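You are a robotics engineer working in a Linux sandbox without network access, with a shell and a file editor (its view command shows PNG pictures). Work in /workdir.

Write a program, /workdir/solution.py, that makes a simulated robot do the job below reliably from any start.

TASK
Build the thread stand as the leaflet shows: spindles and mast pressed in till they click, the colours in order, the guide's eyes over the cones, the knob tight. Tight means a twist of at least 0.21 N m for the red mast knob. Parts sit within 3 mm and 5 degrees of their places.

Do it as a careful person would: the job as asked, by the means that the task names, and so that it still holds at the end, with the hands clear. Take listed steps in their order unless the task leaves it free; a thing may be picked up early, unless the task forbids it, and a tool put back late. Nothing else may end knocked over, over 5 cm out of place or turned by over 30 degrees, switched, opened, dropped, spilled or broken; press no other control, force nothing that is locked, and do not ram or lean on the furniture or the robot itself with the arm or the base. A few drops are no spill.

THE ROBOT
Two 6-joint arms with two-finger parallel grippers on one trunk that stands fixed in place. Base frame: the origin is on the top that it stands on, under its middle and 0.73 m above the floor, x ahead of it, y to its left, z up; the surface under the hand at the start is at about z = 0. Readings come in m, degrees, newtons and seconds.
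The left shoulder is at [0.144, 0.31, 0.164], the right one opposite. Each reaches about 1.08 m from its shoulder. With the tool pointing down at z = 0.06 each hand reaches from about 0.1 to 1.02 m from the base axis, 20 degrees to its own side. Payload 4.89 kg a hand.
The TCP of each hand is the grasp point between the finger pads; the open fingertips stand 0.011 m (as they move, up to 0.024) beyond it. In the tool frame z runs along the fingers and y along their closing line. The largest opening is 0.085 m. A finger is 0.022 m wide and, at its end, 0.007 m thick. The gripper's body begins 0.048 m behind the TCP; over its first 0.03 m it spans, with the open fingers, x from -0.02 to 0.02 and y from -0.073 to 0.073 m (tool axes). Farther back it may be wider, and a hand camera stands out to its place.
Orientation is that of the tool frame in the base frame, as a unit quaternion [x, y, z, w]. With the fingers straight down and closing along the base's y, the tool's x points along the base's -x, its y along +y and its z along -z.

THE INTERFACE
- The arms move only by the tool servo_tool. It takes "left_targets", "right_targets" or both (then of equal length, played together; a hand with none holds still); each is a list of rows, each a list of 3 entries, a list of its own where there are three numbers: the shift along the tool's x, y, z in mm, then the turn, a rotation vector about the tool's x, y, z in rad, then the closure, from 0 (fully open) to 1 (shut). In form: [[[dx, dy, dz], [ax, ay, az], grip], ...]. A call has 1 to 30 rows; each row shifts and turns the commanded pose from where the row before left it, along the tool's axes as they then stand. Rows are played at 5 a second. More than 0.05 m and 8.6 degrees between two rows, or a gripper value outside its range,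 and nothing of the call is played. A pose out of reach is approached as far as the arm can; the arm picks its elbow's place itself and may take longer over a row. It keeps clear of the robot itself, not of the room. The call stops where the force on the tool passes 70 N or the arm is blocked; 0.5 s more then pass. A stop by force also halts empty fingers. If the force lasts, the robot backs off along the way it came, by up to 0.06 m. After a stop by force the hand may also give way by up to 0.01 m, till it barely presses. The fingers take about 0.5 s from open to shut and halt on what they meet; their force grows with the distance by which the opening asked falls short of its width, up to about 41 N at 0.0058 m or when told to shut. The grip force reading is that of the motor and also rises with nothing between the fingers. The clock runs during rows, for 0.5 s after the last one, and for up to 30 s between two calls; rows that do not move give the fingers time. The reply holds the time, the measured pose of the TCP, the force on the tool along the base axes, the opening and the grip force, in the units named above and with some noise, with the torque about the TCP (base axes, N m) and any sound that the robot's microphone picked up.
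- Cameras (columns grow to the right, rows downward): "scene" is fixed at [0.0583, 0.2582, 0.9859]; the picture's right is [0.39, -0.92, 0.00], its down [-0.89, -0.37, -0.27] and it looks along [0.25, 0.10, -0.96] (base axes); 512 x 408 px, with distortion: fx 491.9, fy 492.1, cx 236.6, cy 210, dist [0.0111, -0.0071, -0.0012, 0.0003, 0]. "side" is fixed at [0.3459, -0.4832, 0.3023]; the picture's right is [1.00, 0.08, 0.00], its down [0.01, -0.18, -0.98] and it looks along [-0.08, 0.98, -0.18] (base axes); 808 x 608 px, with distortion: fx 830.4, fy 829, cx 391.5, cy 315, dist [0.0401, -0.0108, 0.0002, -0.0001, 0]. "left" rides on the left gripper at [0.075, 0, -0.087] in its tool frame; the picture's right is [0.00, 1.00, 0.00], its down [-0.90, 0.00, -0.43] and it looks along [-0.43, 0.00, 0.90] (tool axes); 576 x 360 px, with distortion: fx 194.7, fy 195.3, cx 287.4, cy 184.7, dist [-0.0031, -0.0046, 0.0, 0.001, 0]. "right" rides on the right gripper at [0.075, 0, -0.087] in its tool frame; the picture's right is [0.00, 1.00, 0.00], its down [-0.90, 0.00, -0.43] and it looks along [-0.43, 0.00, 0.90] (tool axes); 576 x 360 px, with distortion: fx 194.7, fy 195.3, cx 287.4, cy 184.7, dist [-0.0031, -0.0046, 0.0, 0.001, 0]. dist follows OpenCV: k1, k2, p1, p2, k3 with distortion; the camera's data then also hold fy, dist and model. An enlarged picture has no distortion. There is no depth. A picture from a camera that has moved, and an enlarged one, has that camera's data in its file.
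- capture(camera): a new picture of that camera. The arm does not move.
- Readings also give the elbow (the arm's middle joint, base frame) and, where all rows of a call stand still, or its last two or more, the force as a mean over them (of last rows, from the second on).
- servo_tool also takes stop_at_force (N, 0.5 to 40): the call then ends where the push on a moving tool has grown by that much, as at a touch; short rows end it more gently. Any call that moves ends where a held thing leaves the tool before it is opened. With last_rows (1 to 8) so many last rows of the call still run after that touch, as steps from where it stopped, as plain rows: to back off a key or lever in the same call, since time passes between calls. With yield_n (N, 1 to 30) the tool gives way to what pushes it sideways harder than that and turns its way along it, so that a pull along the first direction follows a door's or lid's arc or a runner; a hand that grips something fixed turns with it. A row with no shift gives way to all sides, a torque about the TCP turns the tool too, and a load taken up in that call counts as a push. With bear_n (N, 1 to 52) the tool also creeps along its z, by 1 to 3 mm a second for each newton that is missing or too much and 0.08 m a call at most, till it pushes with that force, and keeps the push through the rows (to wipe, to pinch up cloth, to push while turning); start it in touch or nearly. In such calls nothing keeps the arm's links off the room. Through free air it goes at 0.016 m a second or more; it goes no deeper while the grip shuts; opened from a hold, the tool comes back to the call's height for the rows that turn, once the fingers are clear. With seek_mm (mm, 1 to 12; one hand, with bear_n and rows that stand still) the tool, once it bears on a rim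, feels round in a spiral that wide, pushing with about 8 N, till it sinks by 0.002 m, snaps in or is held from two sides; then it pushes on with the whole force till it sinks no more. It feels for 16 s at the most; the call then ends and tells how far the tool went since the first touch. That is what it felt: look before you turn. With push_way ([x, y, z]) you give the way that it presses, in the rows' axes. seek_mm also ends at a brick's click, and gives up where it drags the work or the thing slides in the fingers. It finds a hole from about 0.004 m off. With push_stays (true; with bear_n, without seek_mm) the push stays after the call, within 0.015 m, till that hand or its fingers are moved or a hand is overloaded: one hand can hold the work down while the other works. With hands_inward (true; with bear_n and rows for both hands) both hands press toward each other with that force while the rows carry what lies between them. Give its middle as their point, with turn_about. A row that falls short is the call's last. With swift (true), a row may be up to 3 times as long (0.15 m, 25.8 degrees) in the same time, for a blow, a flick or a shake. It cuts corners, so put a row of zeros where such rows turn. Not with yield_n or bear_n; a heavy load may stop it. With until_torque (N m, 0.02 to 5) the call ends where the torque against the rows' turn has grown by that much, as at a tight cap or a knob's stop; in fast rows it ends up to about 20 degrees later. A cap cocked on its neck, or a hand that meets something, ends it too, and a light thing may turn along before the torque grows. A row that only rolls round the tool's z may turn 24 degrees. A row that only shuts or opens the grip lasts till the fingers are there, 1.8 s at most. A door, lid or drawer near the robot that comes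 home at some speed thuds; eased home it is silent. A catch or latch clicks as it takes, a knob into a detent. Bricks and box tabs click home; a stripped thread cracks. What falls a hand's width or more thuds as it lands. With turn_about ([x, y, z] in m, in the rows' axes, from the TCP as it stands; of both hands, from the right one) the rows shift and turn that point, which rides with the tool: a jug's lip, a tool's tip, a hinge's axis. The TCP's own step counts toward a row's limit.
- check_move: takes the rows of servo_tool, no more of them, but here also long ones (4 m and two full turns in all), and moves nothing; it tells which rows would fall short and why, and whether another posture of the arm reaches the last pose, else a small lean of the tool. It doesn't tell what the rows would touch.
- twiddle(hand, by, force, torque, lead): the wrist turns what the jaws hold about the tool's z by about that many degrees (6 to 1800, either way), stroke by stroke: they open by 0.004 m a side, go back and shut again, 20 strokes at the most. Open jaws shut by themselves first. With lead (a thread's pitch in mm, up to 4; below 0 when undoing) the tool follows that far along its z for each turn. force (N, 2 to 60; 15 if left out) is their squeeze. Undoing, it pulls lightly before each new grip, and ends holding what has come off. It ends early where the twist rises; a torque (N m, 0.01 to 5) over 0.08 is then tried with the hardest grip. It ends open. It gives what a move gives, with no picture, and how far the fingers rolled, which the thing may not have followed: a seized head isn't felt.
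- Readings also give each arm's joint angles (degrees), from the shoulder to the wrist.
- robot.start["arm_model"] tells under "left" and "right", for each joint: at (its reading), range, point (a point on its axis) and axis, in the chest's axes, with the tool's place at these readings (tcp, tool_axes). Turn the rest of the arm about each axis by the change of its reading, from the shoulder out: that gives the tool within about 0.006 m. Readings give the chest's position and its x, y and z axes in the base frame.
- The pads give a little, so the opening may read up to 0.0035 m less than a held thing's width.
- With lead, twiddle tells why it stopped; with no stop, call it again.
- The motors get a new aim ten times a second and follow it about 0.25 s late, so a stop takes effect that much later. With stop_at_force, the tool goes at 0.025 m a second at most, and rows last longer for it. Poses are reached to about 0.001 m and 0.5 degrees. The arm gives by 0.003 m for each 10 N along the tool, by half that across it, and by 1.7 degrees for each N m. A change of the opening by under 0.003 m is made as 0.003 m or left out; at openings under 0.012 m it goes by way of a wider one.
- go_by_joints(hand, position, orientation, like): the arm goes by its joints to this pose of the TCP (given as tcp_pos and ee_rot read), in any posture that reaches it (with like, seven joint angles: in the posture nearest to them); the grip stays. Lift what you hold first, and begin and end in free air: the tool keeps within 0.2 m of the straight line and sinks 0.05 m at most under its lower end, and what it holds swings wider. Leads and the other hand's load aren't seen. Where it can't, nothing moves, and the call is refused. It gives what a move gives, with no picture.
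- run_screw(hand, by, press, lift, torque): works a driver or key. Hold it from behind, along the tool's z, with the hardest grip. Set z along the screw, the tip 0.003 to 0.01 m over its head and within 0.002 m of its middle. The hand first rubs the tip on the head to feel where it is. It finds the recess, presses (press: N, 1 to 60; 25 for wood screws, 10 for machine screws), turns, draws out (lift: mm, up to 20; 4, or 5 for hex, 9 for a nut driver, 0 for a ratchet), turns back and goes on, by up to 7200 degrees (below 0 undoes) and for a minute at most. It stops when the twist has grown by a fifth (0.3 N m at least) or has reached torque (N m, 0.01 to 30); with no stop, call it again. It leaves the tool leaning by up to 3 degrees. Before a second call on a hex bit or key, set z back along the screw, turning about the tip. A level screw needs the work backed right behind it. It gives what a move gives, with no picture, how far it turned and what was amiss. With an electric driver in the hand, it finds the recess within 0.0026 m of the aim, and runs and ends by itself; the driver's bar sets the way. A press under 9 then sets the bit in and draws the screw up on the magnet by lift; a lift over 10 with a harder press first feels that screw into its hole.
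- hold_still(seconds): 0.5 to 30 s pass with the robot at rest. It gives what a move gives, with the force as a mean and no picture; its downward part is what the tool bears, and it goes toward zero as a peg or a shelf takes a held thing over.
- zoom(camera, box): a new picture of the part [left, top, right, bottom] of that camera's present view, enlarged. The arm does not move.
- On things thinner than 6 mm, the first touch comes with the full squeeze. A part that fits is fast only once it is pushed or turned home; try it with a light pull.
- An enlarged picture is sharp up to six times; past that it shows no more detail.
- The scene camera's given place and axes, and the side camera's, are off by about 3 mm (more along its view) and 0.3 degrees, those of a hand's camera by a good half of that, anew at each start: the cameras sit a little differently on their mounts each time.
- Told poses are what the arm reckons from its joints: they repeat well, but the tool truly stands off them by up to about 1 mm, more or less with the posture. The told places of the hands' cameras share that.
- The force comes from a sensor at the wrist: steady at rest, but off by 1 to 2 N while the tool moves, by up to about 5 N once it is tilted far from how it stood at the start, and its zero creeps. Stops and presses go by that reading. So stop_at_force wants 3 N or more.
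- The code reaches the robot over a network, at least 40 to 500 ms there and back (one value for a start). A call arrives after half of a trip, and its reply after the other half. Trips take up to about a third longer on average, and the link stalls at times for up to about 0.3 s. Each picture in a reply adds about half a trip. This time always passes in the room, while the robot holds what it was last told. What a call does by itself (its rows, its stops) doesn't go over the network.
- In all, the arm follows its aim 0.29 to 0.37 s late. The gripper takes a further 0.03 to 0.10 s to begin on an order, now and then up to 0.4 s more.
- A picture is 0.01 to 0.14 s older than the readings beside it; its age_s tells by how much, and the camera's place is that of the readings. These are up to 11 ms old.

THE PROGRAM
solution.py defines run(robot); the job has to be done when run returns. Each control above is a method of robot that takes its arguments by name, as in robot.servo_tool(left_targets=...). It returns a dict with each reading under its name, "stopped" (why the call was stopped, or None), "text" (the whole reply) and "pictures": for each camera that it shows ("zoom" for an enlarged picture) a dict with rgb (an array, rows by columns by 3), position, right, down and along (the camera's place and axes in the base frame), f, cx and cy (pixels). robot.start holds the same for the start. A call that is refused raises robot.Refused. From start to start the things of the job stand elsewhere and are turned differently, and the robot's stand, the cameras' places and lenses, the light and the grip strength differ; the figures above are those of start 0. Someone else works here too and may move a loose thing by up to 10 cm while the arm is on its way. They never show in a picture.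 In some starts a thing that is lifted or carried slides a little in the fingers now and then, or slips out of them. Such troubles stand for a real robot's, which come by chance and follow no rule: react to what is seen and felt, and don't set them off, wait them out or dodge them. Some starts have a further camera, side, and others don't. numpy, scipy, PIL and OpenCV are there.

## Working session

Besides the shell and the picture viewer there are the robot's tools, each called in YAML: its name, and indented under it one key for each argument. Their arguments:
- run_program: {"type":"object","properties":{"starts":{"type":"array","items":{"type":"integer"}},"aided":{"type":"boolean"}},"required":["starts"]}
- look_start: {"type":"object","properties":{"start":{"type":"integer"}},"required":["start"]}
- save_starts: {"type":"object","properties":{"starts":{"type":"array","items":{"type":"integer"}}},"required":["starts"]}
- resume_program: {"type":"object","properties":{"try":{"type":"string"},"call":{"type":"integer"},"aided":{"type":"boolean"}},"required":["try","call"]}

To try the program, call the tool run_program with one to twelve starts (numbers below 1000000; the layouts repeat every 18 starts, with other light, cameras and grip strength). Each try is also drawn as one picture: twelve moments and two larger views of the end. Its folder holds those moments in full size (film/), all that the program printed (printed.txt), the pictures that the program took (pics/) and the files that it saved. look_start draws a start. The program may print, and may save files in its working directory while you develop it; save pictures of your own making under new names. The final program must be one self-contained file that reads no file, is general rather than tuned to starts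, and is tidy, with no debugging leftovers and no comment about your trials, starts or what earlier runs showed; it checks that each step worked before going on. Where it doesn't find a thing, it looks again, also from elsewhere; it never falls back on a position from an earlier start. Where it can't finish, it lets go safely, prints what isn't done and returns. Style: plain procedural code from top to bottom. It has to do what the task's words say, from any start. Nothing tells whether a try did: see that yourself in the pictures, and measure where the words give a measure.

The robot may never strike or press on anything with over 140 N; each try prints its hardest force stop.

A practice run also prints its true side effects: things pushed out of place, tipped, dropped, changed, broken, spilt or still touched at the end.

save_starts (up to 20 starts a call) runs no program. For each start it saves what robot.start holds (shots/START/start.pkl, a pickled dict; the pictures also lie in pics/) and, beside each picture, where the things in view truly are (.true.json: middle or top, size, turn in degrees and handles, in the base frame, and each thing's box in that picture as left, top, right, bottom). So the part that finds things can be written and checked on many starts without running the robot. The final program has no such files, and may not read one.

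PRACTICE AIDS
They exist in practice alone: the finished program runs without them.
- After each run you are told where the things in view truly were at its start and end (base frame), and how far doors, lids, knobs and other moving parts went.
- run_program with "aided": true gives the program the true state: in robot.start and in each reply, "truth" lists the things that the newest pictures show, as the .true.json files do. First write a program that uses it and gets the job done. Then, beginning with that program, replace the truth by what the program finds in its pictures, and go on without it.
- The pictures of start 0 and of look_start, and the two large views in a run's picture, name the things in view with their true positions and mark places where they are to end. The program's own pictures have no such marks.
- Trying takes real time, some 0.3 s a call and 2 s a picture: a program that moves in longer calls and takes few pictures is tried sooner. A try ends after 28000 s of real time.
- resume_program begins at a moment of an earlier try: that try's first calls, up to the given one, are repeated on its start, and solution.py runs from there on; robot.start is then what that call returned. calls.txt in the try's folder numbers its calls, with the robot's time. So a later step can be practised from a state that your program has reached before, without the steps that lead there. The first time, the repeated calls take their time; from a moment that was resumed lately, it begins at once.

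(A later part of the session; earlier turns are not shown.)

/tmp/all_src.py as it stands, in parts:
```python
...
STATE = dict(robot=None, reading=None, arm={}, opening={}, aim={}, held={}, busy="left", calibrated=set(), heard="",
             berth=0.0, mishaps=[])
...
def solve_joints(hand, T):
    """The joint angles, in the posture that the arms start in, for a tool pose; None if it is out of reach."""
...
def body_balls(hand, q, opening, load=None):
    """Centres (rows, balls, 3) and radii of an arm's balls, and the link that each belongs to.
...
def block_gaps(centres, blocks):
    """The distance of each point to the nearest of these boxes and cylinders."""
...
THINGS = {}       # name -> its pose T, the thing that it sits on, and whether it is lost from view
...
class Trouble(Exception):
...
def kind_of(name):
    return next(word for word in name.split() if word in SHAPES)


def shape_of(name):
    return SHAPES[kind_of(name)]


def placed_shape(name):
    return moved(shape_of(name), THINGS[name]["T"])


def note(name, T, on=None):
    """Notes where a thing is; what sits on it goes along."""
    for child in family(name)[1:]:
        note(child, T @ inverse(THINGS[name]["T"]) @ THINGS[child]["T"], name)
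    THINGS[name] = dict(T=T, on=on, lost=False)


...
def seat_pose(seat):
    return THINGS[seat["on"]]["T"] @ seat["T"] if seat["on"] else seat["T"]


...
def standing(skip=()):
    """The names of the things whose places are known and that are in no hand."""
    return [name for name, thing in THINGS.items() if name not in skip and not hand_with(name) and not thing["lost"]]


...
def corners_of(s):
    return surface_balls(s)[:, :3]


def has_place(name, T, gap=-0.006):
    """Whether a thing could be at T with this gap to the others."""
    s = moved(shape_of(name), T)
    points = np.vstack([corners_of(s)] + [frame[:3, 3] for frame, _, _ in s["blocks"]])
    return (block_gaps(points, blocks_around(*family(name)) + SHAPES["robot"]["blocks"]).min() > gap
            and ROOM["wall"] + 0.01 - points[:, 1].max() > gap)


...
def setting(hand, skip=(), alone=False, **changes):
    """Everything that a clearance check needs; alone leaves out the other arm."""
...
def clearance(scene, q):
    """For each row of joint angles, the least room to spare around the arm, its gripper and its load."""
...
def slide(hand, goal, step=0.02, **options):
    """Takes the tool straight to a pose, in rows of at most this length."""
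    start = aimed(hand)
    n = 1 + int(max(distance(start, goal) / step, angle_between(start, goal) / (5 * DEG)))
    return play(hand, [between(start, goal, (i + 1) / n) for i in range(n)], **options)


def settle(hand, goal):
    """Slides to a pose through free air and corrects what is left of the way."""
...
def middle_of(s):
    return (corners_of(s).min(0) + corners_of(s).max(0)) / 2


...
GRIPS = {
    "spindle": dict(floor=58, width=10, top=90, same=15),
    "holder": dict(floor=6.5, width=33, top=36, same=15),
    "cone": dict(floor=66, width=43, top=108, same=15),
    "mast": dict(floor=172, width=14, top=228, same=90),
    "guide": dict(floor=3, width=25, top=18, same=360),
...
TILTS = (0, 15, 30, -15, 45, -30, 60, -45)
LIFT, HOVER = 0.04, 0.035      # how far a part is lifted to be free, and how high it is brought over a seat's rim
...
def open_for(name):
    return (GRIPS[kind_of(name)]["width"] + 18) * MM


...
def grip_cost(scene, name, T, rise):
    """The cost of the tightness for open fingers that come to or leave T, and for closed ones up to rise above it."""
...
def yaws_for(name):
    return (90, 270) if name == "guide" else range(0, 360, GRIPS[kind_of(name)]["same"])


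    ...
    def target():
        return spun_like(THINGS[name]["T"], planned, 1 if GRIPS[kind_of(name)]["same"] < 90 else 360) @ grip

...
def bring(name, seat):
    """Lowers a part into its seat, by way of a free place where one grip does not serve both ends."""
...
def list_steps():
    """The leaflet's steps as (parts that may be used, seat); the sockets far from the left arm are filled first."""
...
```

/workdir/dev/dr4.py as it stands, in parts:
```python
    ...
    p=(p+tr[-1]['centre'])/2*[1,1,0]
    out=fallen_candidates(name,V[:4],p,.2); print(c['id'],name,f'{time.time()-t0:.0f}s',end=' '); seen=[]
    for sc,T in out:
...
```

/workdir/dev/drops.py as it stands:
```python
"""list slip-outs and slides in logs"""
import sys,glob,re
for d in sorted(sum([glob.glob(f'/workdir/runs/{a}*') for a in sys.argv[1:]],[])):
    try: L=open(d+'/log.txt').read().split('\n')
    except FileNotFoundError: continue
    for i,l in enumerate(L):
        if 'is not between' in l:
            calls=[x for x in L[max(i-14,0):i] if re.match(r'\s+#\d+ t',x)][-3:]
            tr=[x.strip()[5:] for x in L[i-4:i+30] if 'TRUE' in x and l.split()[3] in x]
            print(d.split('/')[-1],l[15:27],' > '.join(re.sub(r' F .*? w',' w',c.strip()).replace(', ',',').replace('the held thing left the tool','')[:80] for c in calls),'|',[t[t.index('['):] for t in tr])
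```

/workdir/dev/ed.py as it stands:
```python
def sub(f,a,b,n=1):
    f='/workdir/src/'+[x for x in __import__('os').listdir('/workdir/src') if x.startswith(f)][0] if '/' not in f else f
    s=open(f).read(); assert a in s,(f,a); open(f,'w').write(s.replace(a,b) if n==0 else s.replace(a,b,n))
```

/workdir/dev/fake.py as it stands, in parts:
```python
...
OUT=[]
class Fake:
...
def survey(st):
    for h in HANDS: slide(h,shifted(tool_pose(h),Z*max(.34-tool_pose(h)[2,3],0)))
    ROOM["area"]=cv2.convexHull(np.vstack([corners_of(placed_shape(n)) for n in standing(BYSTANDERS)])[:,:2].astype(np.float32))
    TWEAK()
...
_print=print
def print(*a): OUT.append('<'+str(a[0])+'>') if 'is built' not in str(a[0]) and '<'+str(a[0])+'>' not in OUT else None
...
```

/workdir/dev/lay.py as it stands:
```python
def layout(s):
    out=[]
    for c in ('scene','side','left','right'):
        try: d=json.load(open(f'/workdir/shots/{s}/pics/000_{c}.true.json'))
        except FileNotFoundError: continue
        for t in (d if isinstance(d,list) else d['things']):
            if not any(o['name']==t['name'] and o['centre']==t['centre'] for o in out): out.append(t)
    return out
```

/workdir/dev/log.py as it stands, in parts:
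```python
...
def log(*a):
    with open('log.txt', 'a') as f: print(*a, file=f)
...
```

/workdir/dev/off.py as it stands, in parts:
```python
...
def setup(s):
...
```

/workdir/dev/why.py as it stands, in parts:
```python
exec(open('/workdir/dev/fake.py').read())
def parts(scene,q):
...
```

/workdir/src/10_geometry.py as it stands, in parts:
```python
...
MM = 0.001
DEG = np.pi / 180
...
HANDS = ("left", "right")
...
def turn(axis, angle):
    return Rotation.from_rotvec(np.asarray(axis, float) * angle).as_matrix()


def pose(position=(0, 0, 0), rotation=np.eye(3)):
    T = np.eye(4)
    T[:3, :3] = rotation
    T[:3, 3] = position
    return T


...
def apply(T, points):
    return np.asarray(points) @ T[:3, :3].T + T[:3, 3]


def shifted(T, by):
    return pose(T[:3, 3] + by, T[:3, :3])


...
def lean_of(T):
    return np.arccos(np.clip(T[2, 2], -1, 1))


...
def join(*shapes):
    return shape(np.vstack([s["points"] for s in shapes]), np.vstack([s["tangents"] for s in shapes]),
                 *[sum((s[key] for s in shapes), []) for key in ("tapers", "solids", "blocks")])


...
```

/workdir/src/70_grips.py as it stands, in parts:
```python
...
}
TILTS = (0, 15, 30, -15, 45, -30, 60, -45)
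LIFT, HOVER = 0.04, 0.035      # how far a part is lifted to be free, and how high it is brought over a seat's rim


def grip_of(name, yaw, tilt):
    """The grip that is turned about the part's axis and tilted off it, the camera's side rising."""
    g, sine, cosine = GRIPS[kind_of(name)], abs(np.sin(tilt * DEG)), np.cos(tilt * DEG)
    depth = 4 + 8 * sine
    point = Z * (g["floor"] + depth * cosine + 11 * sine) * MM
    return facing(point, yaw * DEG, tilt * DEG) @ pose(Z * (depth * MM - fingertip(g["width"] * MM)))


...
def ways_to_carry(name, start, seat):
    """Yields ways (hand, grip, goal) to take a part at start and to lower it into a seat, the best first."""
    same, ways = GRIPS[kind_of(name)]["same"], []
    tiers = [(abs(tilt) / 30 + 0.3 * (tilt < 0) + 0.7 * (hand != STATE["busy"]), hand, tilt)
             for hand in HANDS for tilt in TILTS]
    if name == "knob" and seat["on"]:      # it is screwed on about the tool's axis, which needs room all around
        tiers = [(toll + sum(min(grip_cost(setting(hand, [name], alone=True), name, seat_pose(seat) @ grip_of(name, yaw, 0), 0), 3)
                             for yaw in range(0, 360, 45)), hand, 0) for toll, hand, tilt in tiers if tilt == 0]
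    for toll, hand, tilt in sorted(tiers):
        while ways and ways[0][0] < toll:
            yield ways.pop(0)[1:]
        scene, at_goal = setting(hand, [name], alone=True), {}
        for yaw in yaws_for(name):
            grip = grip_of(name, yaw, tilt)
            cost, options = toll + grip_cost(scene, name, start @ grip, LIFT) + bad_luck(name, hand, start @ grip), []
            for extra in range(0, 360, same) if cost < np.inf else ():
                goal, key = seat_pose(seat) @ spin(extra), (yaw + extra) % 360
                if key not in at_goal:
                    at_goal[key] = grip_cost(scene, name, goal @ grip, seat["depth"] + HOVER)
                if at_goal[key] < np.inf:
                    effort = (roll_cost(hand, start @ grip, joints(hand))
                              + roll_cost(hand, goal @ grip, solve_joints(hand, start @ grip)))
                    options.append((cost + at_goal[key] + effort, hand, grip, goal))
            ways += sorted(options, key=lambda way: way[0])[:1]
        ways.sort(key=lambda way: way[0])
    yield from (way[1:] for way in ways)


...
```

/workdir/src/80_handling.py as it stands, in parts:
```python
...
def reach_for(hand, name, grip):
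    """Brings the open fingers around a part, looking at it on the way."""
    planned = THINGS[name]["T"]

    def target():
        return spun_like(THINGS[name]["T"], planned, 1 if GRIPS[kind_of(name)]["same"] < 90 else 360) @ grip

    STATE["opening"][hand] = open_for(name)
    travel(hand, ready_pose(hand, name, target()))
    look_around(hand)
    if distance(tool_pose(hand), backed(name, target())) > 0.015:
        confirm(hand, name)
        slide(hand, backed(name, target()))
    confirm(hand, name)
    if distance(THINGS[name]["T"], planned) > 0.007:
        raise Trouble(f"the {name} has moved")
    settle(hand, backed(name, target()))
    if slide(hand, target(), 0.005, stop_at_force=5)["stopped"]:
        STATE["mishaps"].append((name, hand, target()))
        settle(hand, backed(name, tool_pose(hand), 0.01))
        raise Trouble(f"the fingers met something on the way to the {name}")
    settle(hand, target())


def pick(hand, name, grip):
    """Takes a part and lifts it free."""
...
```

```bash
cd /workdir && cat dev/log.py dev/x12.py dev/ed.py build.sh fk.sh; ls dev
```

```text
# ---- dev logging
import pickle, time
DEV = dict(n=0, truth={}, snaps=[], t0=time.time())
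def show(T): return f"({T[0,3]*1e3:.1f},{T[1,3]*1e3:.1f},{T[2,3]*1e3:.1f}) y{yaw_of(T)/DEG:.1f} l{lean_of(T)/DEG:.1f}"
def log(*a):
    with open('log.txt', 'a') as f: print(*a, file=f)
def log_truth(truth):
    if isinstance(truth, dict): truth = sum([v if isinstance(v, list) else v['things'] for v in truth.values()], [])
    if truth: DEV['last'] = truth
    for t in truth or []:
        seen = DEV['truth'].setdefault(t['name'], [])
        key = np.r_[t['centre'], t.get('tilt', 0) * 5e-4]
        if not any(np.abs(key - k).max() < 0.0025 for k in seen):
            seen.append(key)
            if DEV['n'] > 16: log('      TRUE', t['name'], t['centre'], t['yaw'], t.get('tilt'))
def log_call(control, arguments, reply):
    DEV['n'] += 1
    log_truth(reply.get('truth'))
    if control in ('capture', 'zoom'): return
    if control == 'check_move':
        if 'fall short' in reply['text']: log('    check_move:', reply['text'][:300].replace('\n', ' '))
        return
    h = arguments.get('hand') or next((k.split('_')[0] for k in arguments if k.endswith('_targets')), 'left')
    extra = [l[:110] for l in reply['text'].split('\n') if not l.startswith(('t:', 'left_', 'right_', 'chest', 'left joints', 'right joints', 'truth'))]
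    extra = [l.split(';')[0].replace('the force on the tool changed by as much as was asked', 'FORCE') for l in extra]
    opts = {k: v for k, v in arguments.items() if not k.endswith('_targets') and k not in ('push_way', 'hand')}
    log(f"    #{DEV['n']} t{reply['t']:.0f} {h[0]} n{len(arguments.get(h + '_targets', []))}", opts or '', np.round(np.array(reply[h + '_tcp_pos']) * 1e3, 1).tolist(),
        'F', reply[h + '_ft_force'], f"w{reply[h + '_width'] * 1e3:.1f}", extra or '')
def snap(what, name, view, T0, T, share, sights):
    d = twist_between(T0, T) / np.repeat([MM, DEG], 3)
    log(f"  {what} #{DEV['n']} {name} a{share:.2f} s{sights:.2f} {show(T)} d{np.round(d, 1).tolist()}")
    slim = {k: v for k, v in view.items() if k not in ('gx', 'gy', 'image', 'mask')}
    slim['mask'] = cv2.imencode('.png', view['mask'])[1]
    with open('snaps.pkl', 'ab') as f:
        pickle.dump(dict(n=DEV['n'], what=what, name=name, view=slim, T0=T0, T=T, things={k: dict(v) for k, v in THINGS.items()}, room=dict(ROOM), mounts=dict(MOUNTS),
                         held={k: dict(v) for k, v in STATE['held'].items()}, opening=dict(STATE['opening']), arm=STATE['arm'],
                         reading={k: v for k, v in STATE['reading'].items() if k not in ('pictures', 'truth')}), f)
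KINDWORD = dict(spindle='steel spindle', holder='black cone holder', cone='thread cone', mast='square mast', guide='white thread guide', knob='red mast knob')
MIDDLE = dict(spindle=(0, 0, .045), holder=(0, 0, .018), cone=(0, 0, .054), mast=(0, 0, .114), guide=(0, -.0295, .009), knob=(0, 0, .01))
def log_held(hand):
    load = STATE['held'][hand]; k = kind_of(load['name']); T = tool_pose(hand) @ load['grip']; c = apply(T, MIDDLE[k])
    ts = [t for t in DEV.get('last', []) if KINDWORD[k] in t['name']]
    if ts:
        t = min(ts, key=lambda t: np.linalg.norm(t['centre'] - c))
        log('      HELD', load['name'], 'true-believed', np.round((t['centre'] - c) * 1e3).tolist(), 'tilt true', t.get('tilt'), f'believed {lean_of(T)/DEG:.1f}')
def dev_begin(robot):
    log_truth(robot.start.get('truth'))
def slim_view(v):
    v = {k: x for k, x in v.items() if k not in ('gx', 'gy')}; v['image'] = v['image'].clip(0, 255).astype('u1'); return v
def log_fallen(name, certainty, T, found, views, close, spot):
    mid = lambda A: f"{np.round(apply(A, MIDDLE[kind_of(name)]) * 1e3).tolist()} l{lean_of(A) / DEG:.0f}"
    log('  fallen', name, f'{certainty:.2f}', mid(T), '->', [(round(c, 2), mid(A)) for c, A in found[:3]])
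    with open('fallen.pkl', 'ab') as f:
        pickle.dump(dict(name=name, T=T, spot=spot, views=[slim_view(v) for v in views], close=[slim_view(v) for v in close], things={k: dict(v) for k, v in THINGS.items()},
                         room=dict(ROOM), mounts=dict(MOUNTS), arm=STATE['arm'], truth=DEV.get('last')), f)

DROP = dict(at=None)
_rows_along = rows_along
_play = play
def play(hand, poses, **options):
    if DROP['at'] is not None and hand in STATE['held'] and len(poses) > 6 and not options:
        rows = rows_along(hand, poses, aimed(hand)); k = min(int(DROP['at']), len(rows) - 2); DROP['at'] = None
        load = STATE['held'].pop(hand); w = load['width'] + 0.004; STATE['opening'][hand] = w
        for r in rows[k:]: r[2] = 1 - w / 0.085
        rows = rows[:k + 5]
        log('DROP', load['name'], k, show(poses[k] @ load['grip']))
        reply = call('servo_tool', **{hand + '_targets': rows[:30]}); STATE['aim'].pop(hand, None)
        THINGS[load['name']] = dict(T=tool_pose(hand) @ load['grip'], on=None, lost=True)
        raise Trouble('dropped')
    return _play(hand, poses, **options)
def slim(v):
    v = {k: x for k, x in v.items() if k not in ('gx', 'gy')}; v['image'] = v['image'].clip(0, 255).astype('u1'); return v
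def run(robot):
    dev_begin(robot)
    STATE.update(robot=robot, reading=robot.start, opening={hand: 0.085 for hand in HANDS})
    read_arm_model(robot.start); read_cameras(robot.start); survey(robot.start)
    rng = np.random.default_rng(int(robot.start['left_tcp_pos'][0] * 1e4))
    steps = list_steps(); out = []
    for names, seat in [steps[i] for i in (0, 1, 2, 3, 6, 7, 11, 10, 9)]:
        try:
            name = [n for n in names if n in THINGS][0]
            if kind_of(name) in ('cone', 'holder', 'knob', 'guide'): seat = dict(seat, T=pose(seat['T'][:3, 3] * [1, 1, 0] + [0, 0, 0.06]), depth=0.04)
            way = choose_way(name, seat)
            if way is None: log('no way', name); continue
            if way[0] not in STATE['calibrated']: calibrate_closely(way[0]); way = choose_way(name, seat)
            pick(way[0], name, way[1]); DROP['at'] = rng.integers(1, 9)
            carry_over(way[0], seat)
        except Trouble as t:
            log('trouble', t)
            if 'dropped' not in str(t) and 'between' not in str(t): continue
        hand = STATE['busy']; views = [take(hand)]; eyes = []; last = THINGS[name]['T']
        tr = [t for t in DEV.get('last', []) if KINDWORD[kind_of(name)] in t['name']]
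        if kind_of(name) in ('spindle', 'mast', 'cone'):
            for i in range(3):
                h = look_at(last[:3, 3] * [1, 1, 0], 0.24, eyes)
                if h: views.append(take(h))
            views.append(take('scene'))
        else: views.append(take('scene'))
        tr = [t for t in DEV.get('last', []) if KINDWORD[kind_of(name)] in t['name']]
        log('LANDED', name, [(t['centre'], t['yaw'], t['tilt']) for t in tr])
        out.append(dict(name=name, views=[slim(v) for v in views], things={k: dict(v) for k, v in THINGS.items()}, room=dict(ROOM), mounts=dict(MOUNTS), arm=STATE['arm'], truth=DEV['last']))
        del THINGS[name]
        pickle.dump(out, open('drops.pkl', 'wb'))
def sub(f,a,b,n=1):
    f='/workdir/src/'+[x for x in __import__('os').listdir('/workdir/src') if x.startswith(f)][0] if '/' not in f else f
    s=open(f).read(); assert a in s,(f,a); open(f,'w').write(s.replace(a,b) if n==0 else s.replace(a,b,n))
#!/bin/bash
# build.sh dev [extra] -> with logging;  build.sh final -> clean
cd /workdir
if [ "$1" = final ]; then cat src/*.py | grep -v '#D$' > solution.py; else cat src/*.py dev/log.py $2 > solution.py; fi
python -m py_compile solution.py && python -m pyflakes solution.py 2>/dev/null; wc -l solution.py
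#!/bin/bash
export OMP_NUM_THREADS=1 OPENBLAS_NUM_THREADS=1; cd /workdir
(timeout 560 python dev/fake.py 0 1 2 3 4 5 6 7 8 > /tmp/f1.txt 2>&1 &  timeout 560 python dev/fake.py 9 10 11 12 13 14 15 16 17 > /tmp/f2.txt 2>&1; wait); cat /tmp/f1.txt /tmp/f2.txt | cut -c1-${1:-300}
aid.py
d1.py
d2.py
d3.py
d4.py
d5.py
d6.py
d7.py
d8.py
dims.py
dr.py
dr1.py
dr2.py
dr3.py
dr4.py
drops.py
ed.py
fake.py
feas.py
feas2.py
knob.py
lay.py
leafs.py
lg.py
log.py
off.py
plot.py
rect.py
s1.py
sn.py
sum.py
tools.py
v1.py
v2.py
why.py
x1.py
x10.py
x11.py
x12.py
x2.py
x3.py
x4.py
x5.py
x5lib.py
x6.py
x7.py
x8.py
x9.py
x_lib.py
```

```bash
cd /workdir && cat dev/fake.py dev/off.py dev/sum.py dev/lg.py dev/sn.py
```

```text
exec(open('/workdir/dev/off.py').read())
OUT=[]
class Fake:
    class Refused(Exception): pass
    def __init__(s,st): s.start=st; s.r=dict(st); s.t=0
    def reply(s,**k): s.r=dict(s.r,t=s.t,stopped=None,text=''); return dict(s.r,**k)
    def servo_tool(s,**k):
        h='left' if 'left_targets' in k else 'right'; T=tool_pose(h); rows=k[h+'_targets']; assert 1<=len(rows)<=30
        for d,a,g in rows:
            assert np.linalg.norm(d)<=50 and np.linalg.norm(a)<=8.6*DEG,(d,a)
            T=T@pose(np.array(d)*MM,turn(a,1))
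        if k.get('stop_at_force') and g==1 and h not in STATE['held']: T=shifted(T,Z*.004)
        s.t+=.7+.2*len(rows); q=solve_joints(h,T)
        if q is None: OUT.append('NOIK'); q=joints(h)
        w=.085*(1-g)
        if g==1:
            near=[n for n in THINGS if kind_of(n) in GRIPS and np.linalg.norm(apply(THINGS[n]['T'],pinch_point(n))-apply(T,Z*.015))<.02]
            w=STATE['held'][h]['width'] if h in STATE['held'] else GRIPS[kind_of(near[-1])]['width']*MM if near else 0
        s.r=dict(s.r); s.r.update({h+'_tcp_pos':T[:3,3].tolist(),h+'_ee_rot':Rotation.from_matrix(T[:3,:3]).as_quat().tolist(),h+'_joint angles':(np.insert(q,2,0)/DEG).tolist(),h+'_width':w})
        if 'bear_n' in k: return s.reply(text='heard: snap')
        if k.get('stop_at_force') and g==1: return s.reply(stopped='force')
        if 'until_torque' in k: return s.reply(**{h+'_wrist_torque':[0,0,.3]})
        return s.reply()
    def check_move(s,**k): assert len(next(iter(k.values())))<=30; return dict(text='')
    def twiddle(s,**k): s.t+=160; return s.reply(text='torque asked')
def sighting(hand,name,T,*a,**k): return 1,1,T
def look_around(h): pass
def sight_mast(h): pass
def measure_grip(h): pass
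def calibrate_closely(hand):
    eyes=[]
    while len(eyes)<3 and look_at(THINGS["base"]["T"][:3,3],0.18,eyes,[hand]): pass
    if len(eyes)<3: OUT.append(f'cal{len(eyes)}')
    STATE['calibrated'].add(hand)
def survey(st):
    for h in HANDS: slide(h,shifted(tool_pose(h),Z*max(.34-tool_pose(h)[2,3],0)))
    ROOM["area"]=cv2.convexHull(np.vstack([corners_of(placed_shape(n)) for n in standing(BYSTANDERS)])[:,:2].astype(np.float32))
    TWEAK()
def TWEAK(): pass
def log(*a):
    if a[0]=='== step': OUT.append('|'+a[1][:2])
    if a[0]=='  way': OUT.append(a[2][0].upper()+a[3][5:]+('' if all(a[4]) else 'x'))
    if a[0]=='!! trouble': OUT.append('!')
_print=print
def print(*a): OUT.append('<'+str(a[0])+'>') if 'is built' not in str(a[0]) and '<'+str(a[0])+'>' not in OUT else None
if sys.argv[0].endswith('fake.py'):
  for l in map(int,sys.argv[1:]):
    st=setup(l); ROOM['cameras'].clear(); OUT.clear(); t0=time.time(); r=Fake(st); run(r)
    _print(l,' '.join(OUT).replace(' |','|'),f'sim {r.t:.0f} cpu {time.time()-t0:.0f}',flush=True)
exec(open('/workdir/dev/tools.py').read()); exec(open('/workdir/dev/lay.py').read())
KIND={'thread stand base':'base','black cone holder':'holder','steel spindle':'spindle','square mast':'mast','white thread guide':'guide','red mast knob':'knob','spindle block':'rack','pink thread cone':'cone','cream thread cone':'cone','teal thread cone':'cone'}
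def log(*a): pass
def snap(*a): pass
def log_fallen(*a): pass
def log_held(*a): pass
def log_call(*a): pass
def dev_begin(*a): pass
def truth_things(truth):
    out={};n={}
    for t in truth:
        k=KIND.get(t['name']);c=t['centre']
        if not k: continue
        T=P(c[0],c[1],c[2]-t['size'][2]/2,t['yaw'])
        if k=='guide': T=T@pose((0,.0295,0))
        if k in('rack',): T=T@P(0,0,0,90)
        name=t['name'].split()[0]+' cone' if k=='cone' else k
        if k in('holder','spindle'):
            if any(distance(T,o['T'])<.004 for nn,o in out.items() if k in nn): continue
            n[k]=n.get(k,0)+1; name=f'{k} {n[k]}'
        out[name]=dict(T=T,on='rack' if k in('spindle','mast') else None,lost=False)
    return out
def setup(s):
    st=pickle.load(open(f'/workdir/shots/{s}/start.pkl','rb')); THINGS.clear(); ROOM['cameras'].clear(); STATE['held'].clear(); STATE['calibrated'].clear()
    STATE.update(reading=dict(st),busy='left'); read_arm_model(st); read_cameras(st)
    for h in HANDS: STATE['opening'][h]=.085
    tru=layout(s); THINGS.update(truth_things(tru))
    if 'rack' not in THINGS: note('rack2',THINGS['mast']['T']@P(0,0,-.01,90)@P(-RACK_X[3]*MM,0,0)); THINGS['rack']=THINGS.pop('rack2')
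    drum=[t for t in tru if t['name']=='red drum'][0]['centre']; ROOM['wall']=drum[1]+.75-.003; ROOM['back']=drum[0]+.312
    L=[t for t in tru if 'leaflet' in t['name']]
    note('leaflet 1',(P(*L[0]['centre'][:2],0,L[0]['yaw']) if L else P(.62,drum[1]+.4,0,-90))@P(0,-.0965,0))
    note('leaflet 2',P(.5,drum[1]-.2,0,-90)); note('drum',P(*drum[:2],0)); note('roll',P(drum[0]-.135,drum[1],0))
    return st
DATA={s%18:f for f in glob.glob('/workdir/runs/01[23]_start*/log.pkl') for s in [int(f.split('start')[1].split('/')[0])]}
def survey_views(l,names=HANDS):
    return [revive(v) for v in pickle.load(open(DATA[l],'rb')) if v['name'] in names]
"""compact summary of a run's logs: python dev/sum.py 019"""
import sys,glob,re,ast,numpy as np
for d in sorted(glob.glob(f'/workdir/runs/{sys.argv[1]}*')):
    try: L=open(d+'/log.txt').read().split('\n')
    except FileNotFoundError: print(d,'no log'); continue
    out=[]; nb=0; n=0; low=1
    for l in L:
        m=re.match(r'\s+#(\d+) t(\d+)',l)
        if m:
            n=m[1]; t=m[2]
            if "'bear_n': 4}" in l: nb+=1
            if 'leant on' in l: out.append(f'LEANT#{n}')
            if 'heard' in l and 'snap' not in l: out.append(re.search(r"heard[^']*",l)[0]+f'#{n}')
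            if 'heard: snap' in l: out.append('*'+(re.search(r"'bear_n': (\d+)",l)[1] if 'bear_n' in l else ''))
            if 'left the tool' in l: out.append(f'LEFT#{n}')
        elif l.startswith('== step'): out.append('|'+l[8:10]+l[-1]*l[-1].isdigit())
        elif l.startswith('  way') and 'False' not in l: w=re.search(r'(left|right) tilt (-?\d+)',l); out.append(w[1][0].upper()+w[2])
        elif l.startswith('!!'): out.append(f'!!#{n}[{l[11:70]}]')
        elif 'HELD' in l:
            v=ast.literal_eval(re.search(r'\[.*\]',l)[0]); a,b=re.search(r'true (\S+) believed (\S+)',l).groups()
            if np.abs(v).max()>2.5 or abs(float(a)-float(b))>2: out.append(f'held{[int(x) for x in v]}t{a}/{b}'.replace(' ',''))
        elif l.startswith('  slid'): sl=l
        elif l.startswith('  accept'): out.append('SLID'+l[8:])
        elif l.startswith('  lowered'):
            h=float(l.split()[-1])
            if not -1.5<h<2.5: out.append(f'low{h:.0f}')
        elif l.startswith('  felt'): out.append(f'felt{float(l.split()[-1]):.0f}x{nb}'); nb=0
        elif l.startswith('  twist'): out.append('tq'+re.search(r'(-?[\d.]+)\]',l)[1])
        elif l.startswith('  tip') and float(re.search(r' a(\S+) s',l)[1])<.7: out.append('tip'+re.search(r' a(\S+) s',l)[1]+re.search(r'd(\[[^,]*,[^,]*)',l)[1].replace(' ','')+']')
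        m=re.match(r'  (locate|grip) #(\d+) (.*) a([\d.]+) s([\d.]+)',l)
        if m and float(m[4])<.62: out.append(f'{m[1][0]}#{m[2]}:{m[3][:4]}{m[4][1:]}/{m[5][:3]}')
    P=open(d+'/printed.txt').read().strip().split('\n')[-1][:60]
    print(d.split('/')[-1][4:],f't{t}',' '.join(out).replace(' |','|')[:int(sys.argv[2]) if len(sys.argv)>2 else 900],'=>',P)
"""python dev/lg.py run first last : log lines between two call numbers"""
import sys,glob,re
n=0
for l in open(glob.glob(f'/workdir/runs/{sys.argv[1]}')[0]+'/log.txt'):
    m=re.search(r'#(\d+) ',l)
    if m: n=int(m[1])
    if int(sys.argv[2])<=n<=int(sys.argv[3]) and not l.startswith(('  around','  slid')[(len(sys.argv)>4 and sys.argv[4]=='a'):]):
        l=re.sub(r'\s+',' ',l).replace(', ',',').replace('np.float64','').replace("'",'').replace('stopped in row','row').replace('stop_at_force','saf').replace('true-believed','')
        print(l[:190])
exec(open('/workdir/dev/off.py').read())
def snaps(run):
    out=[]
    with open(glob.glob(f'/workdir/runs/{run}*/snaps.pkl')[0],'rb') as f:
        while True:
            try: out.append(dict(pickle.load(f),dir=f.name[:-9]))
            except EOFError: return out
def restore(s):
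    """sets the globals as they were and gives the view"""
    THINGS.clear(); THINGS.update({k:dict(v) for k,v in s['things'].items()}); ROOM.update(s['room']); MOUNTS.update(s['mounts'])
    STATE.update(held={k:dict(v) for k,v in s['held'].items()},opening=dict(s['opening']),arm=s['arm'],reading=s['reading'])
    SHAPES.update(posts=fixed_posts(), plate=at(bar(196, 60, 80, 110), -23)); SHAPES["robot"] = join(SHAPES["posts"], SHAPES["plate"])
    v=dict(s['view']); k=sum(l.split()[-1] in('capture','zoom') and int(l.split()[0])<=s['n'] for l in open(s['dir']+'calls.txt')); fs=sorted((f for f in glob.glob(s['dir']+'pics/*.png') if '/000_' not in f),key=lambda f:int(f.split('/')[-1].split('_')[0]))[k-1:]
    m=make_view(v['name'],load(fs[0])); v.update(image=m['image'],gx=m['gx'],gy=m['gy'],mask=cv2.imdecode(v['mask'],0)); return v
OFF=1
def picture(s,T=None,k=1.0):
    v=restore(s); n=s['name']
    return overlay(v,[(assembly(n),s['T'] if T is None else T)],k,solids_around(*family(n)),f"#{s['n']} {s['what']} {n}")
if sys.argv[0].endswith('sn.py'):
    S=snaps(sys.argv[1]); want=list(map(int,sys.argv[2:])); ims=[picture(s) for s in S if s['n'] in want and s['what']!='slid']
    sheet(ims,min(3,len(ims)),560)
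```

```bash
cd /workdir && cp -r src keep/src_ctx6 && cat > /tmp/e.py <<'E'
exec(open('dev/ed.py').read())
sub('70','''TILTS = (0, 15, 30, -15, 45, -30, 60, -45)
''','''TILTS = (0, 15, 30, -15, 45, -30, 60, -45)
LYING_TILTS = (45, 60, 30, 75, 90, -45, -60, -90)
''')
sub('70','''def grip_of(name, yaw, tilt):
    """The grip that is turned about the part's axis and tilted off it, the camera's side rising."""
    g, sine, cosine = GRIPS[kind_of(name)], abs(np.sin(tilt * DEG)), np.cos(tilt * DEG)
    depth = 4 + 8 * sine
''','''def lies(T):
    return lean_of(T) > 50 * DEG


def grip_of(name, yaw, tilt, lying=False):
    """The grip that is turned about the part's axis and tilted off it, the camera's side rising."""
    g, sine, cosine = GRIPS[kind_of(name)], abs(np.sin(tilt * DEG)), np.cos(tilt * DEG)
    depth = 4 + 8 * sine
    if lying:      # the fingertips stay off what it lies on
        depth = min(depth, (g["width"] / 2 - 3.5 - 11 * cosine) / sine)
''')
sub('70','''             for hand in HANDS for tilt in TILTS]
    if name == "knob" and seat["on"]:''','''             for hand in HANDS for tilt in (LYING_TILTS if lies(start) else TILTS)]
    if name == "knob" and seat["on"]:''')
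sub('70','''            grip = grip_of(name, yaw, tilt)
''','''            grip = grip_of(name, yaw, tilt, lies(start))
''')
sub('80','''    settle(hand, target())
''','''    settle(hand, target())
    if lies(planned):      # the fingers go down as far as they can, to get past its middle
        slide(hand, shifted(target(), -Z * 0.005), 0.001, stop_at_force=3)
''')
E
python /tmp/e.py && cat > dev/ly.py <<'E'
# offline: share of random lying poses that can be brought directly
exec(open('/workdir/dev/fake.py').read())
rng=np.random.default_rng(int(sys.argv[2]) if len(sys.argv)>2 else 0); name=sys.argv[1].replace('_',' ')
def lay_down(name):
    s=shape_of(name); c=corners_of(s); lean=dict(cone=93.9,holder=112).get(kind_of(name),90)
    for _ in range(500):
        a,b=THINGS[name]['T'][:3,3],THINGS['base']['T'][:3,3]; p=a+(b-a)*rng.uniform(0,1)+rng.normal(size=3)*.04
        R=turn(Z,rng.uniform(0,7))@turn(Y,lean*DEG); T=pose(p*[1,1,0],R)@pose(-middle_of(s))
        z=dict(spindle=5,mast=7,cone=25.9,holder=24.5)[kind_of(name)]*MM; T[2,3]=z
        if has_place(name,T,0.001): return T
res=[]
for l in range(int(sys.argv[3]) if len(sys.argv)>3 else 0,18,int(sys.argv[4]) if len(sys.argv)>4 else 1):
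    st=setup(l); r=Fake(st); STATE.update(robot=r,calibrated=set(HANDS),mishaps=[]); STATE['aim'].clear(); survey(st); OUT.clear(); t0=time.time()
    steps=list_steps(); i=[name in s[0] for s in steps].index(True)
    T=None
    for names,seat in steps[:i]:
        n=[n for n in names if THINGS[n]['on']!='base'][0]; THINGS[n]=dict(T=seat_pose(seat),on='base',lost=False)
    T=lay_down(name)
    if T is None: continue
    note(name,T)
    try: bring(name,steps[i][1]); ok='ok'
    except Trouble as t: ok=str(t)
    res.append(ok=='ok'); _print(l,np.round(apply(T,middle_of(shape_of(name)))[:2],2),ok,' '.join(OUT),f'{time.time()-t0:.0f}s',flush=True)
_print(name,sum(res),len(res))
E
export OMP_NUM_THREADS=1 OPENBLAS_NUM_THREADS=1; ./build.sh dev; cat dev/tools.py | head -20; (timeout 500 python dev/ly.py spindle_1 > /tmp/f1.txt 2>&1 & timeout 500 python dev/ly.py mast > /tmp/f2.txt 2>&1; wait); cut -c1-150 /tmp/f1.txt /tmp/f2.txt
```

```text
2151 solution.py
import json,glob,pickle,sys,time,numpy as np,cv2
from PIL import Image
src=''.join(open(f).read() for f in sorted(glob.glob('/workdir/src/*.py')))
exec(compile(src,'/tmp/all_src.py','exec')); open('/tmp/all_src.py','w').write(src)
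def load(f):
    c=json.load(open(f.replace('.png','.json')))
    for k in('position','right','down','along'): c[k]=np.array(c[k])
    c['rgb']=np.array(Image.open(f).convert('RGB')); return c
def overlay(view,items,k=1.0,others=(),label=None,crop=False):
    im=cv2.resize(np.clip(view['image'],0,255).astype('u1'),None,fx=k,fy=k,interpolation=cv2.INTER_CUBIC)
    allp=[]
    for s,T in items:
        p,t,_=visible_edges(view,moved(s,T),others)
        if not len(p): continue
        u,n,sc=edge_pixels(view,p,t); off,pw=seek_edges(view,u,n,max(1,.5e-3*np.median(sc))); allp.append(u)
        for a,o,w in zip(u,off,pw):
            ok=w>2 and abs(o)<max(1,.5e-3*np.median(sc))
            cv2.circle(im,tuple(np.round(((a+.5)*k-.5)*16).astype(int).tolist()),14,(0,255,0) if ok else (255,0,255),-1,cv2.LINE_AA,4)
    if label: cv2.putText(im,label,(4,14),0,.45,(255,255,0),1,cv2.LINE_AA)
    return im
0 [0.17 0.47] there is no way to move the spindle 1  1s
1 [0.31 0.3 ] there is no way to move the spindle 1  1s
2 [0.25 0.36] there is no way to move the spindle 1  2s
3 [0.22 0.51] there is no way to move the spindle 1  1s
4 [0.39 0.37] there is no way to move the spindle 1  1s
5 [0.29 0.4 ] there is no way to move the spindle 1  1s
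6 [0.31 0.32] ok R60 1s
7 [0.19 0.4 ] there is no way to move the spindle 1  1s
8 [0.22 0.47] there is no way to move the spindle 1  1s
9 [0.15 0.31] there is no way to move the spindle 1  1s
10 [0.25 0.52] there is no way to move the spindle 1  1s
11 [0.32 0.39] there is no way to move the spindle 1  2s
12 [0.18 0.35] there is no way to move the spindle 1  1s
13 [0.19 0.43] there is no way to move the spindle 1  2s
14 [0.16 0.49] there is no way to move the spindle 1  1s
15 [0.24 0.3 ] ok L45 1s
16 [0.26 0.46] there is no way to move the spindle 1  2s
17 [0.28 0.42] there is no way to move the spindle 1  1s
spindle 1 2 18
0 [0.39 0.49] there is no way to move the mast  0s
1 [0.36 0.31] there is no way to move the mast  1s
2 [0.46 0.37] there is no way to move the mast  0s
3 [0.31 0.48] there is no way to move the mast  0s
4 [0.42 0.5 ] there is no way to move the mast  0s
5 [0.44 0.4 ] there is no way to move the mast  0s
6 [0.4  0.38] there is no way to move the mast  0s
7 [0.44 0.56] there is no way to move the mast  0s
8 [0.34 0.51] there is no way to move the mast  0s
9 [0.33 0.36] there is no way to move the mast  0s
10 [0.32 0.33] there is no way to move the mast  0s
11 [0.38 0.39] there is no way to move the mast  0s
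12 [0.27 0.37] there is no way to move the mast  1s
13 [0.37 0.39] there is no way to move the mast  0s
14 [0.44 0.59] ok L60 2s
15 [0.22 0.25] there is no way to move the mast  0s
16 [0.32 0.32] there is no way to move the mast  0s
17 [0.36 0.38] there is no way to move the mast  0s
mast 1 18
```

```bash
cd /workdir && cat > /tmp/t.py <<'E'
import sys
src=open('/workdir/dev/ly.py').read()
src=src.replace("    try: bring(","""    o=[]
    for h in HANDS:
        sc=setting(h,[name],alone=True)
        for t in LYING_TILTS:
            a=min(grip_cost(sc,name,T@grip_of(name,y,t,True),LIFT) for y in yaws_for(name))
            b=min(grip_cost(sc,name,seat_pose(steps[i][1])@grip_of(name,y,t,True),.05) for y in yaws_for(name))
            o.append(('P' if a<99 else '.')+('S' if b<99 else '.'))
        o.append('|')
    _print(l,' '.join(o)); continue
    try: bring(""")
exec(src)
E
export OMP_NUM_THREADS=1 OPENBLAS_NUM_THREADS=1; (timeout 500 python /tmp/t.py spindle_1 > /tmp/f1.txt 2>&1 & timeout 500 python /tmp/t.py mast > /tmp/f2.txt 2>&1; wait); echo "   45 60 30 75 90 -45 -60 -90"; paste /tmp/f1.txt /tmp/f2.txt | cut -c1-150
```

```text
   45 60 30 75 90 -45 -60 -90
0 .S .S .S .S .. .S .S .. | .S .S .S .. .. .S .S .. |	0 .S .S .S .S .. .S .. .. | .S .. .S .. .. .S .S .. |
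1 .S .S .S .. .. .S .S .. | .S .S .S .. .. .S .S .. |	1 .S .S .S .. .. .S .S .. | .S .S .S .S .. .S .S .. |
2 .S .S .S .S .. .S .S .. | .S .S .S .. .. .S .S .. |	2 .S .S .S .. P. .. .. P. | .S .S .S .S .. .S .S .. |
3 .S .S .S .S .. .S .S .. | .S .S .S .. .. .S .S .. |	3 .S .S .S .S .. .S .. .. | .S .. .S .. .. .S .S .. |
4 .S .S .S .. .. .S .S P. | .S .S .S .. .. .S .S P. |	4 .S .S .S .. .. .. .. .. | .S .S .S .S .. .S .S .. |
5 .S .S .S .S .. .S .S .. | .S .S .S .. .. .S .S .. |	5 .S .S .S .S .. .. .. .. | .S .S .S .S .. .S .S .. |
6 .S .S .S .S .. .S .S .. | .S PS .S P. .. .S PS .. |	6 .S .S .S .S .. .S .S .. | .S .S .S .S .. .S .S .. |
7 .S .S .S .S .. .S .S .. | .S .S .S .. .. .S .S .. |	7 .S .S .S .S .. .S .S .. | .S .S .S .S .. .S .S .. |
8 .S .S .S .S .. .S .S .. | .S .S .S .. .. .S .S .. |	8 .S .S .S .. .. .S .. .. | .S .S .S .S .. .S .S .. |
9 .S .S .S .S .. .S .S .. | .S .S .S .. .. .S .S .. |	9 .S .S .S .. .. .S .. .. | .S .S .S .S .. .S .S .. |
10 .S .S .S .S .S .S .S .. | .S .S .S .S .. .S .S .. |	10 .S .S .S .. .. .S .S .. | .S .S .S .. P. .S .S P. |
11 .S .S .S .S .. .S .S .. | .S .S .S .. .. .S .S .. |	11 .S .S .S .. .. .. .. .. | .S .S .S .S .. .S .S .. |
12 .S .S .S .S .. .S .S .. | .S .S .S .. .. .S .S .. |	12 .S .S .S .. .. .. .. .. | .S .S .S .S .. .S .S .. |
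13 .S .S .S .S .. .S .S .. | .S .S .S .S .. .S .S .. |	13 .. .S .. .S .S .. .. .. | .S .S .S .S P. .S .S P. |
14 .S .S .S .. .. .S .S .. | .S .S .S .. .. .S .S .. |	14 .S PS .S PS P. .S .S P. | .S .S .S .. .. .S .S .. |
15 PS PS .S PS .S PS PS .. | PS PS .S PS P. PS PS P. |	15 .S .S .. .S .S .. .. .. | .S .S .S .S .. .S .S .. |
16 .S .S .S .S .. .S .S .. | .S .S .S .S .. .S .S .. |	16 .S .S .S .. .. .S .S .. | .S .S .S .S .. .S .S .. |
17 .S .S .S .S .. .S .S .. | .S .S .S .S .. .S .S .. |	17 .S .S .S .. .. .S .. .. | .S .S .S .S .. .S .S .. |
spindle 1 0 0	mast 0 0
```

```bash
cd /workdir && cat > /tmp/t.py <<'E'
import sys
src=open('/workdir/dev/ly.py').read()
src=src.replace("    try: bring(","""    o=[]
    for h in HANDS:
        sc=setting(h,[name],alone=True,opening=open_for(name))
        for t in (45,60,90,-90):
            G=T@grip_of(name,0 if t>0 else 180,t,True); q=solve_joints(h,G)
            if q is None: o.append('noik'); continue
            c,r,k=body_balls(h,q,sc['opening'])
            g={n:(block_gaps(c,placed_shape(n)['blocks'])-r).min() for n in standing([name])}; n=min(g,key=g.get)
            o.append(f"{clearance(sc,q)[0]*1e3:.0f}/{n[:4]}{g[n]*1e3:.0f}")
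        o.append('|')
    _print(l,' '.join(o)); continue
    try: bring(""")
exec(src)
E
python /tmp/t.py spindle_1
```

```text
0 noik noik noik noik | noik noik -49/rack-11 -49/rack-11 |
1 -10/mast-10 -27/mast-27 -0/base-0 -0/base-0 | 3/base3 2/base2 -0/base-0 -0/base-0 |
2 noik noik noik noik | -24/base-1 -11/base-3 -8/base-8 -8/base-8 |
3 -36/mast-36 -12/rack-12 noik noik | noik noik noik noik |
4 -74/mast-26 -34/mast-31 -8/mast-8 6/spin6 | noik noik -8/mast-8 6/spin6 |
5 -42/mast-42 -9/mast-9 noik noik | 1/rack1 -8/mast-8 -2/spin-2 -2/spin-2 |
6 noik noik noik 2/base2 | 5/base5 4/base4 2/base2 2/base2 |
7 noik noik noik noik | -73/base51 -63/rack51 -36/rack44 -30/rack44 |
8 noik noik noik noik | -53/crea2 -37/hold23 -14/base32 -14/base32 |
9 noik noik noik noik | -96/knob19 -87/knob19 -64/knob20 -30/knob20 |
10 -61/mast-16 -41/rack-14 noik noik | noik noik noik noik |
11 noik -26/mast-26 -16/spin-16 -16/spin-16 | noik noik -16/spin-16 -16/spin-16 |
12 noik noik noik noik | noik noik noik -39/base25 |
13 -14/spin-14 2/spin2 noik noik | -14/spin-14 2/spin2 -1/spin-1 -28/spin-1 |
14 noik noik noik noik | -102/base33 -98/base33 noik noik |
15 12/guid12 17/hold28 noik noik | 5/pink5 17/hold28 15/rack33 15/rack33 |
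16 noik noik noik noik | noik noik noik noik |
17 noik noik noik noik | -98/rack-6 -58/rack-4 -4/rack-4 -4/rack-4 |
spindle 1 0 0
```

```bash
cd /workdir && python dev/drops.py 019 024; cat dev/plot.py | head -30; python - <<'E'
import pickle,glob
for f in sorted(glob.glob('/workdir/runs/025*/log.txt')):
    print(f.split('/')[-2],[l[:7+0].strip()+l[7:16] for l in open(f) if l.startswith('LANDED')].__len__())
E
grep -h "TRUE" runs/025*/log.txt | awk '{print $2,$3,$4,$(NF)}' | sort | uniq -c | sort -k2 | awk '$NF>8' | head -40
```

```text
019_start2 guide is not #299 t424 r n1  [470.1,251.6,26.7] w43.3 > #300 t426 r n1  [470.1,251.6,26.9] w24.8 > #301 t428 r n5  [469.9,251.3,66.5] w0.0 ['stopped in row 5 (right hand): '] | ['[0.443, 0.246, 0.049] -81.0 0', '[0.311, 0.242, 0.287] -89.0 0', '[0.31, 0.272, 0.287] -89.0 0']
019_start3 cream cone i #234 t319 l n1  [260.9,150.9,88.5] w42.4 ['head pan,tilt: [44.4,60.2]'] > #235 t321 l n5  [260.7,151.0,128.2] w42.4 ['head pan,tilt: [44.4,60.2]'] > #238 t324 l n14  [297.4,257.8,272.2] w0.0 ['head pan,tilt: [44.4,60.2]','heard:  | ['[0.287, 0.187, 0.054] -125.0 0', '[0.287, 0.187, 0.094] -125.0 0', '[0.296, 0.182, 0.054] -126.0 0']
019_start3 cream cone i #250 t335 l n1  [287.1,187.3,88.4] w43.3 ['head pan,tilt: [44.4,60.2]'] > #251 t336 l n5  [286.7,187.4,128.1] w43.3 ['head pan,tilt: [44.4,60.2]'] > #254 t338 l n12  [286.4,187.6,228.9] w0.0 ['head pan,tilt: [44.4,60.2]','stopped | ['[0.296, 0.182, 0.054] -126.0 0', '[0.295, 0.182, 0.094] -126.0 0', '[0.296, 0.344, 0.195] -94.0 0', '[0.296, 0.344, 0.167] -94.0 0']
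024_start12 spindle 1 is #86 t160 r n1  [207.3,439.5,94.3] w27.6 > #87 t161 r n1  [207.3,439.5,94.4] w10.1 > #88 t163 r n5  [207.0,439.6,134.0] w0.0 ['stopped in row 5 (right hand): '] | ['[0.203, 0.442, 0.095] -92.0 0', '[0.276, 0.322, 0.114] -95.0 0']
024_start4 teal cone is #184 t278 l n1  [89.8,127.0,90.2] w43.2 > #185 t279 l n5  [90.1,127.0,130.9] w43.2 > #188 t283 l n13  [247.4,135.4,230.4] w0.0 ['heard: thud','stopped in row 11 (lef | ['[0.194, 0.09, 0.054] -136.0 0', '[0.193, 0.09, 0.094] -136.0 0', '[0.28, 0.186, 0.195] -106.0 0']
exec(open('dev/tools.py').read()); exec(open('dev/lay.py').read())
ims=[];k=290
def px(p): return (int((.8-p[1])*k),int((.75-p[0])*k))
names=set()
for s in range(18):
    im=np.full((int(.85*k),int(1.15*k),3),255,'u1')
    for t in layout(s):
        names.add((t['name'],tuple(t['size'])))
        n=t['name'];c=t['centre'];w,d,h=t['size']
        col=(230,100,160) if 'pink' in n else (0,150,150) if 'teal' in n else (220,190,90) if 'cream' in n else (0,0,0) if 'holder' in n else (255,0,0) if 'red' in n else (0,0,255) if 'blue' in n else (130,90,30) if 'block' in n else (120,120,120)
        if abs(w-d)<1e-3 and 'mast' not in n or 'knob' in n: cv2.circle(im,px(c),max(1,int(w/2*k)),col,-1)
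        else:
            T=P(*c,t['yaw']); q=apply(T,[(a*w/2,b*d/2,0) for a,b in((-1,-1),(1,-1),(1,1),(-1,1))])
            cv2.polylines(im,[np.array([px(p) for p in q])],True,col,1)
            if 'base' in n and 'thread' in n: cv2.circle(im,px(apply(T,(0,.04,0))),3,(0,160,0),-1)
        if n=='red drum': y=c[1]+.75; cv2.line(im,px((-.1,y)),px((.75,y)),(0,0,0),2)
    cv2.circle(im,px((.06,.42)),int(.076*k),(100,100,100),-1);cv2.circle(im,px((.06,.42)),int(.22*k),(200,200,200),1);cv2.circle(im,px((0,0)),int(.056*k),(100,100,100),-1)
    cv2.putText(im,str(s),(4,14),0,.5,(0,0,0),1); cv2.rectangle(im,(0,0),im.shape[1::-1],(0,0,0),1); ims.append(im)
sheet(ims,5,ims[0].shape[1])
print(sorted(names))
025_start13 7
025_start15 7
025_start16 7
025_start17 8
      2 black cone holder 114
      1 black cone holder 21
      1 steel spindle [0.229, 90
      1 steel spindle [0.245, 90
      1 steel spindle [0.27, 90
      1 steel spindle [0.288, 90
      1 steel spindle [0.289, 87
      1 steel spindle [0.351, 90
      1 steel spindle [0.371, 94
      1 steel spindle [0.379, 90
      1 steel spindle [0.385, 30
      1 steel spindle [0.388, 87
      1 teal thread cone 94
```

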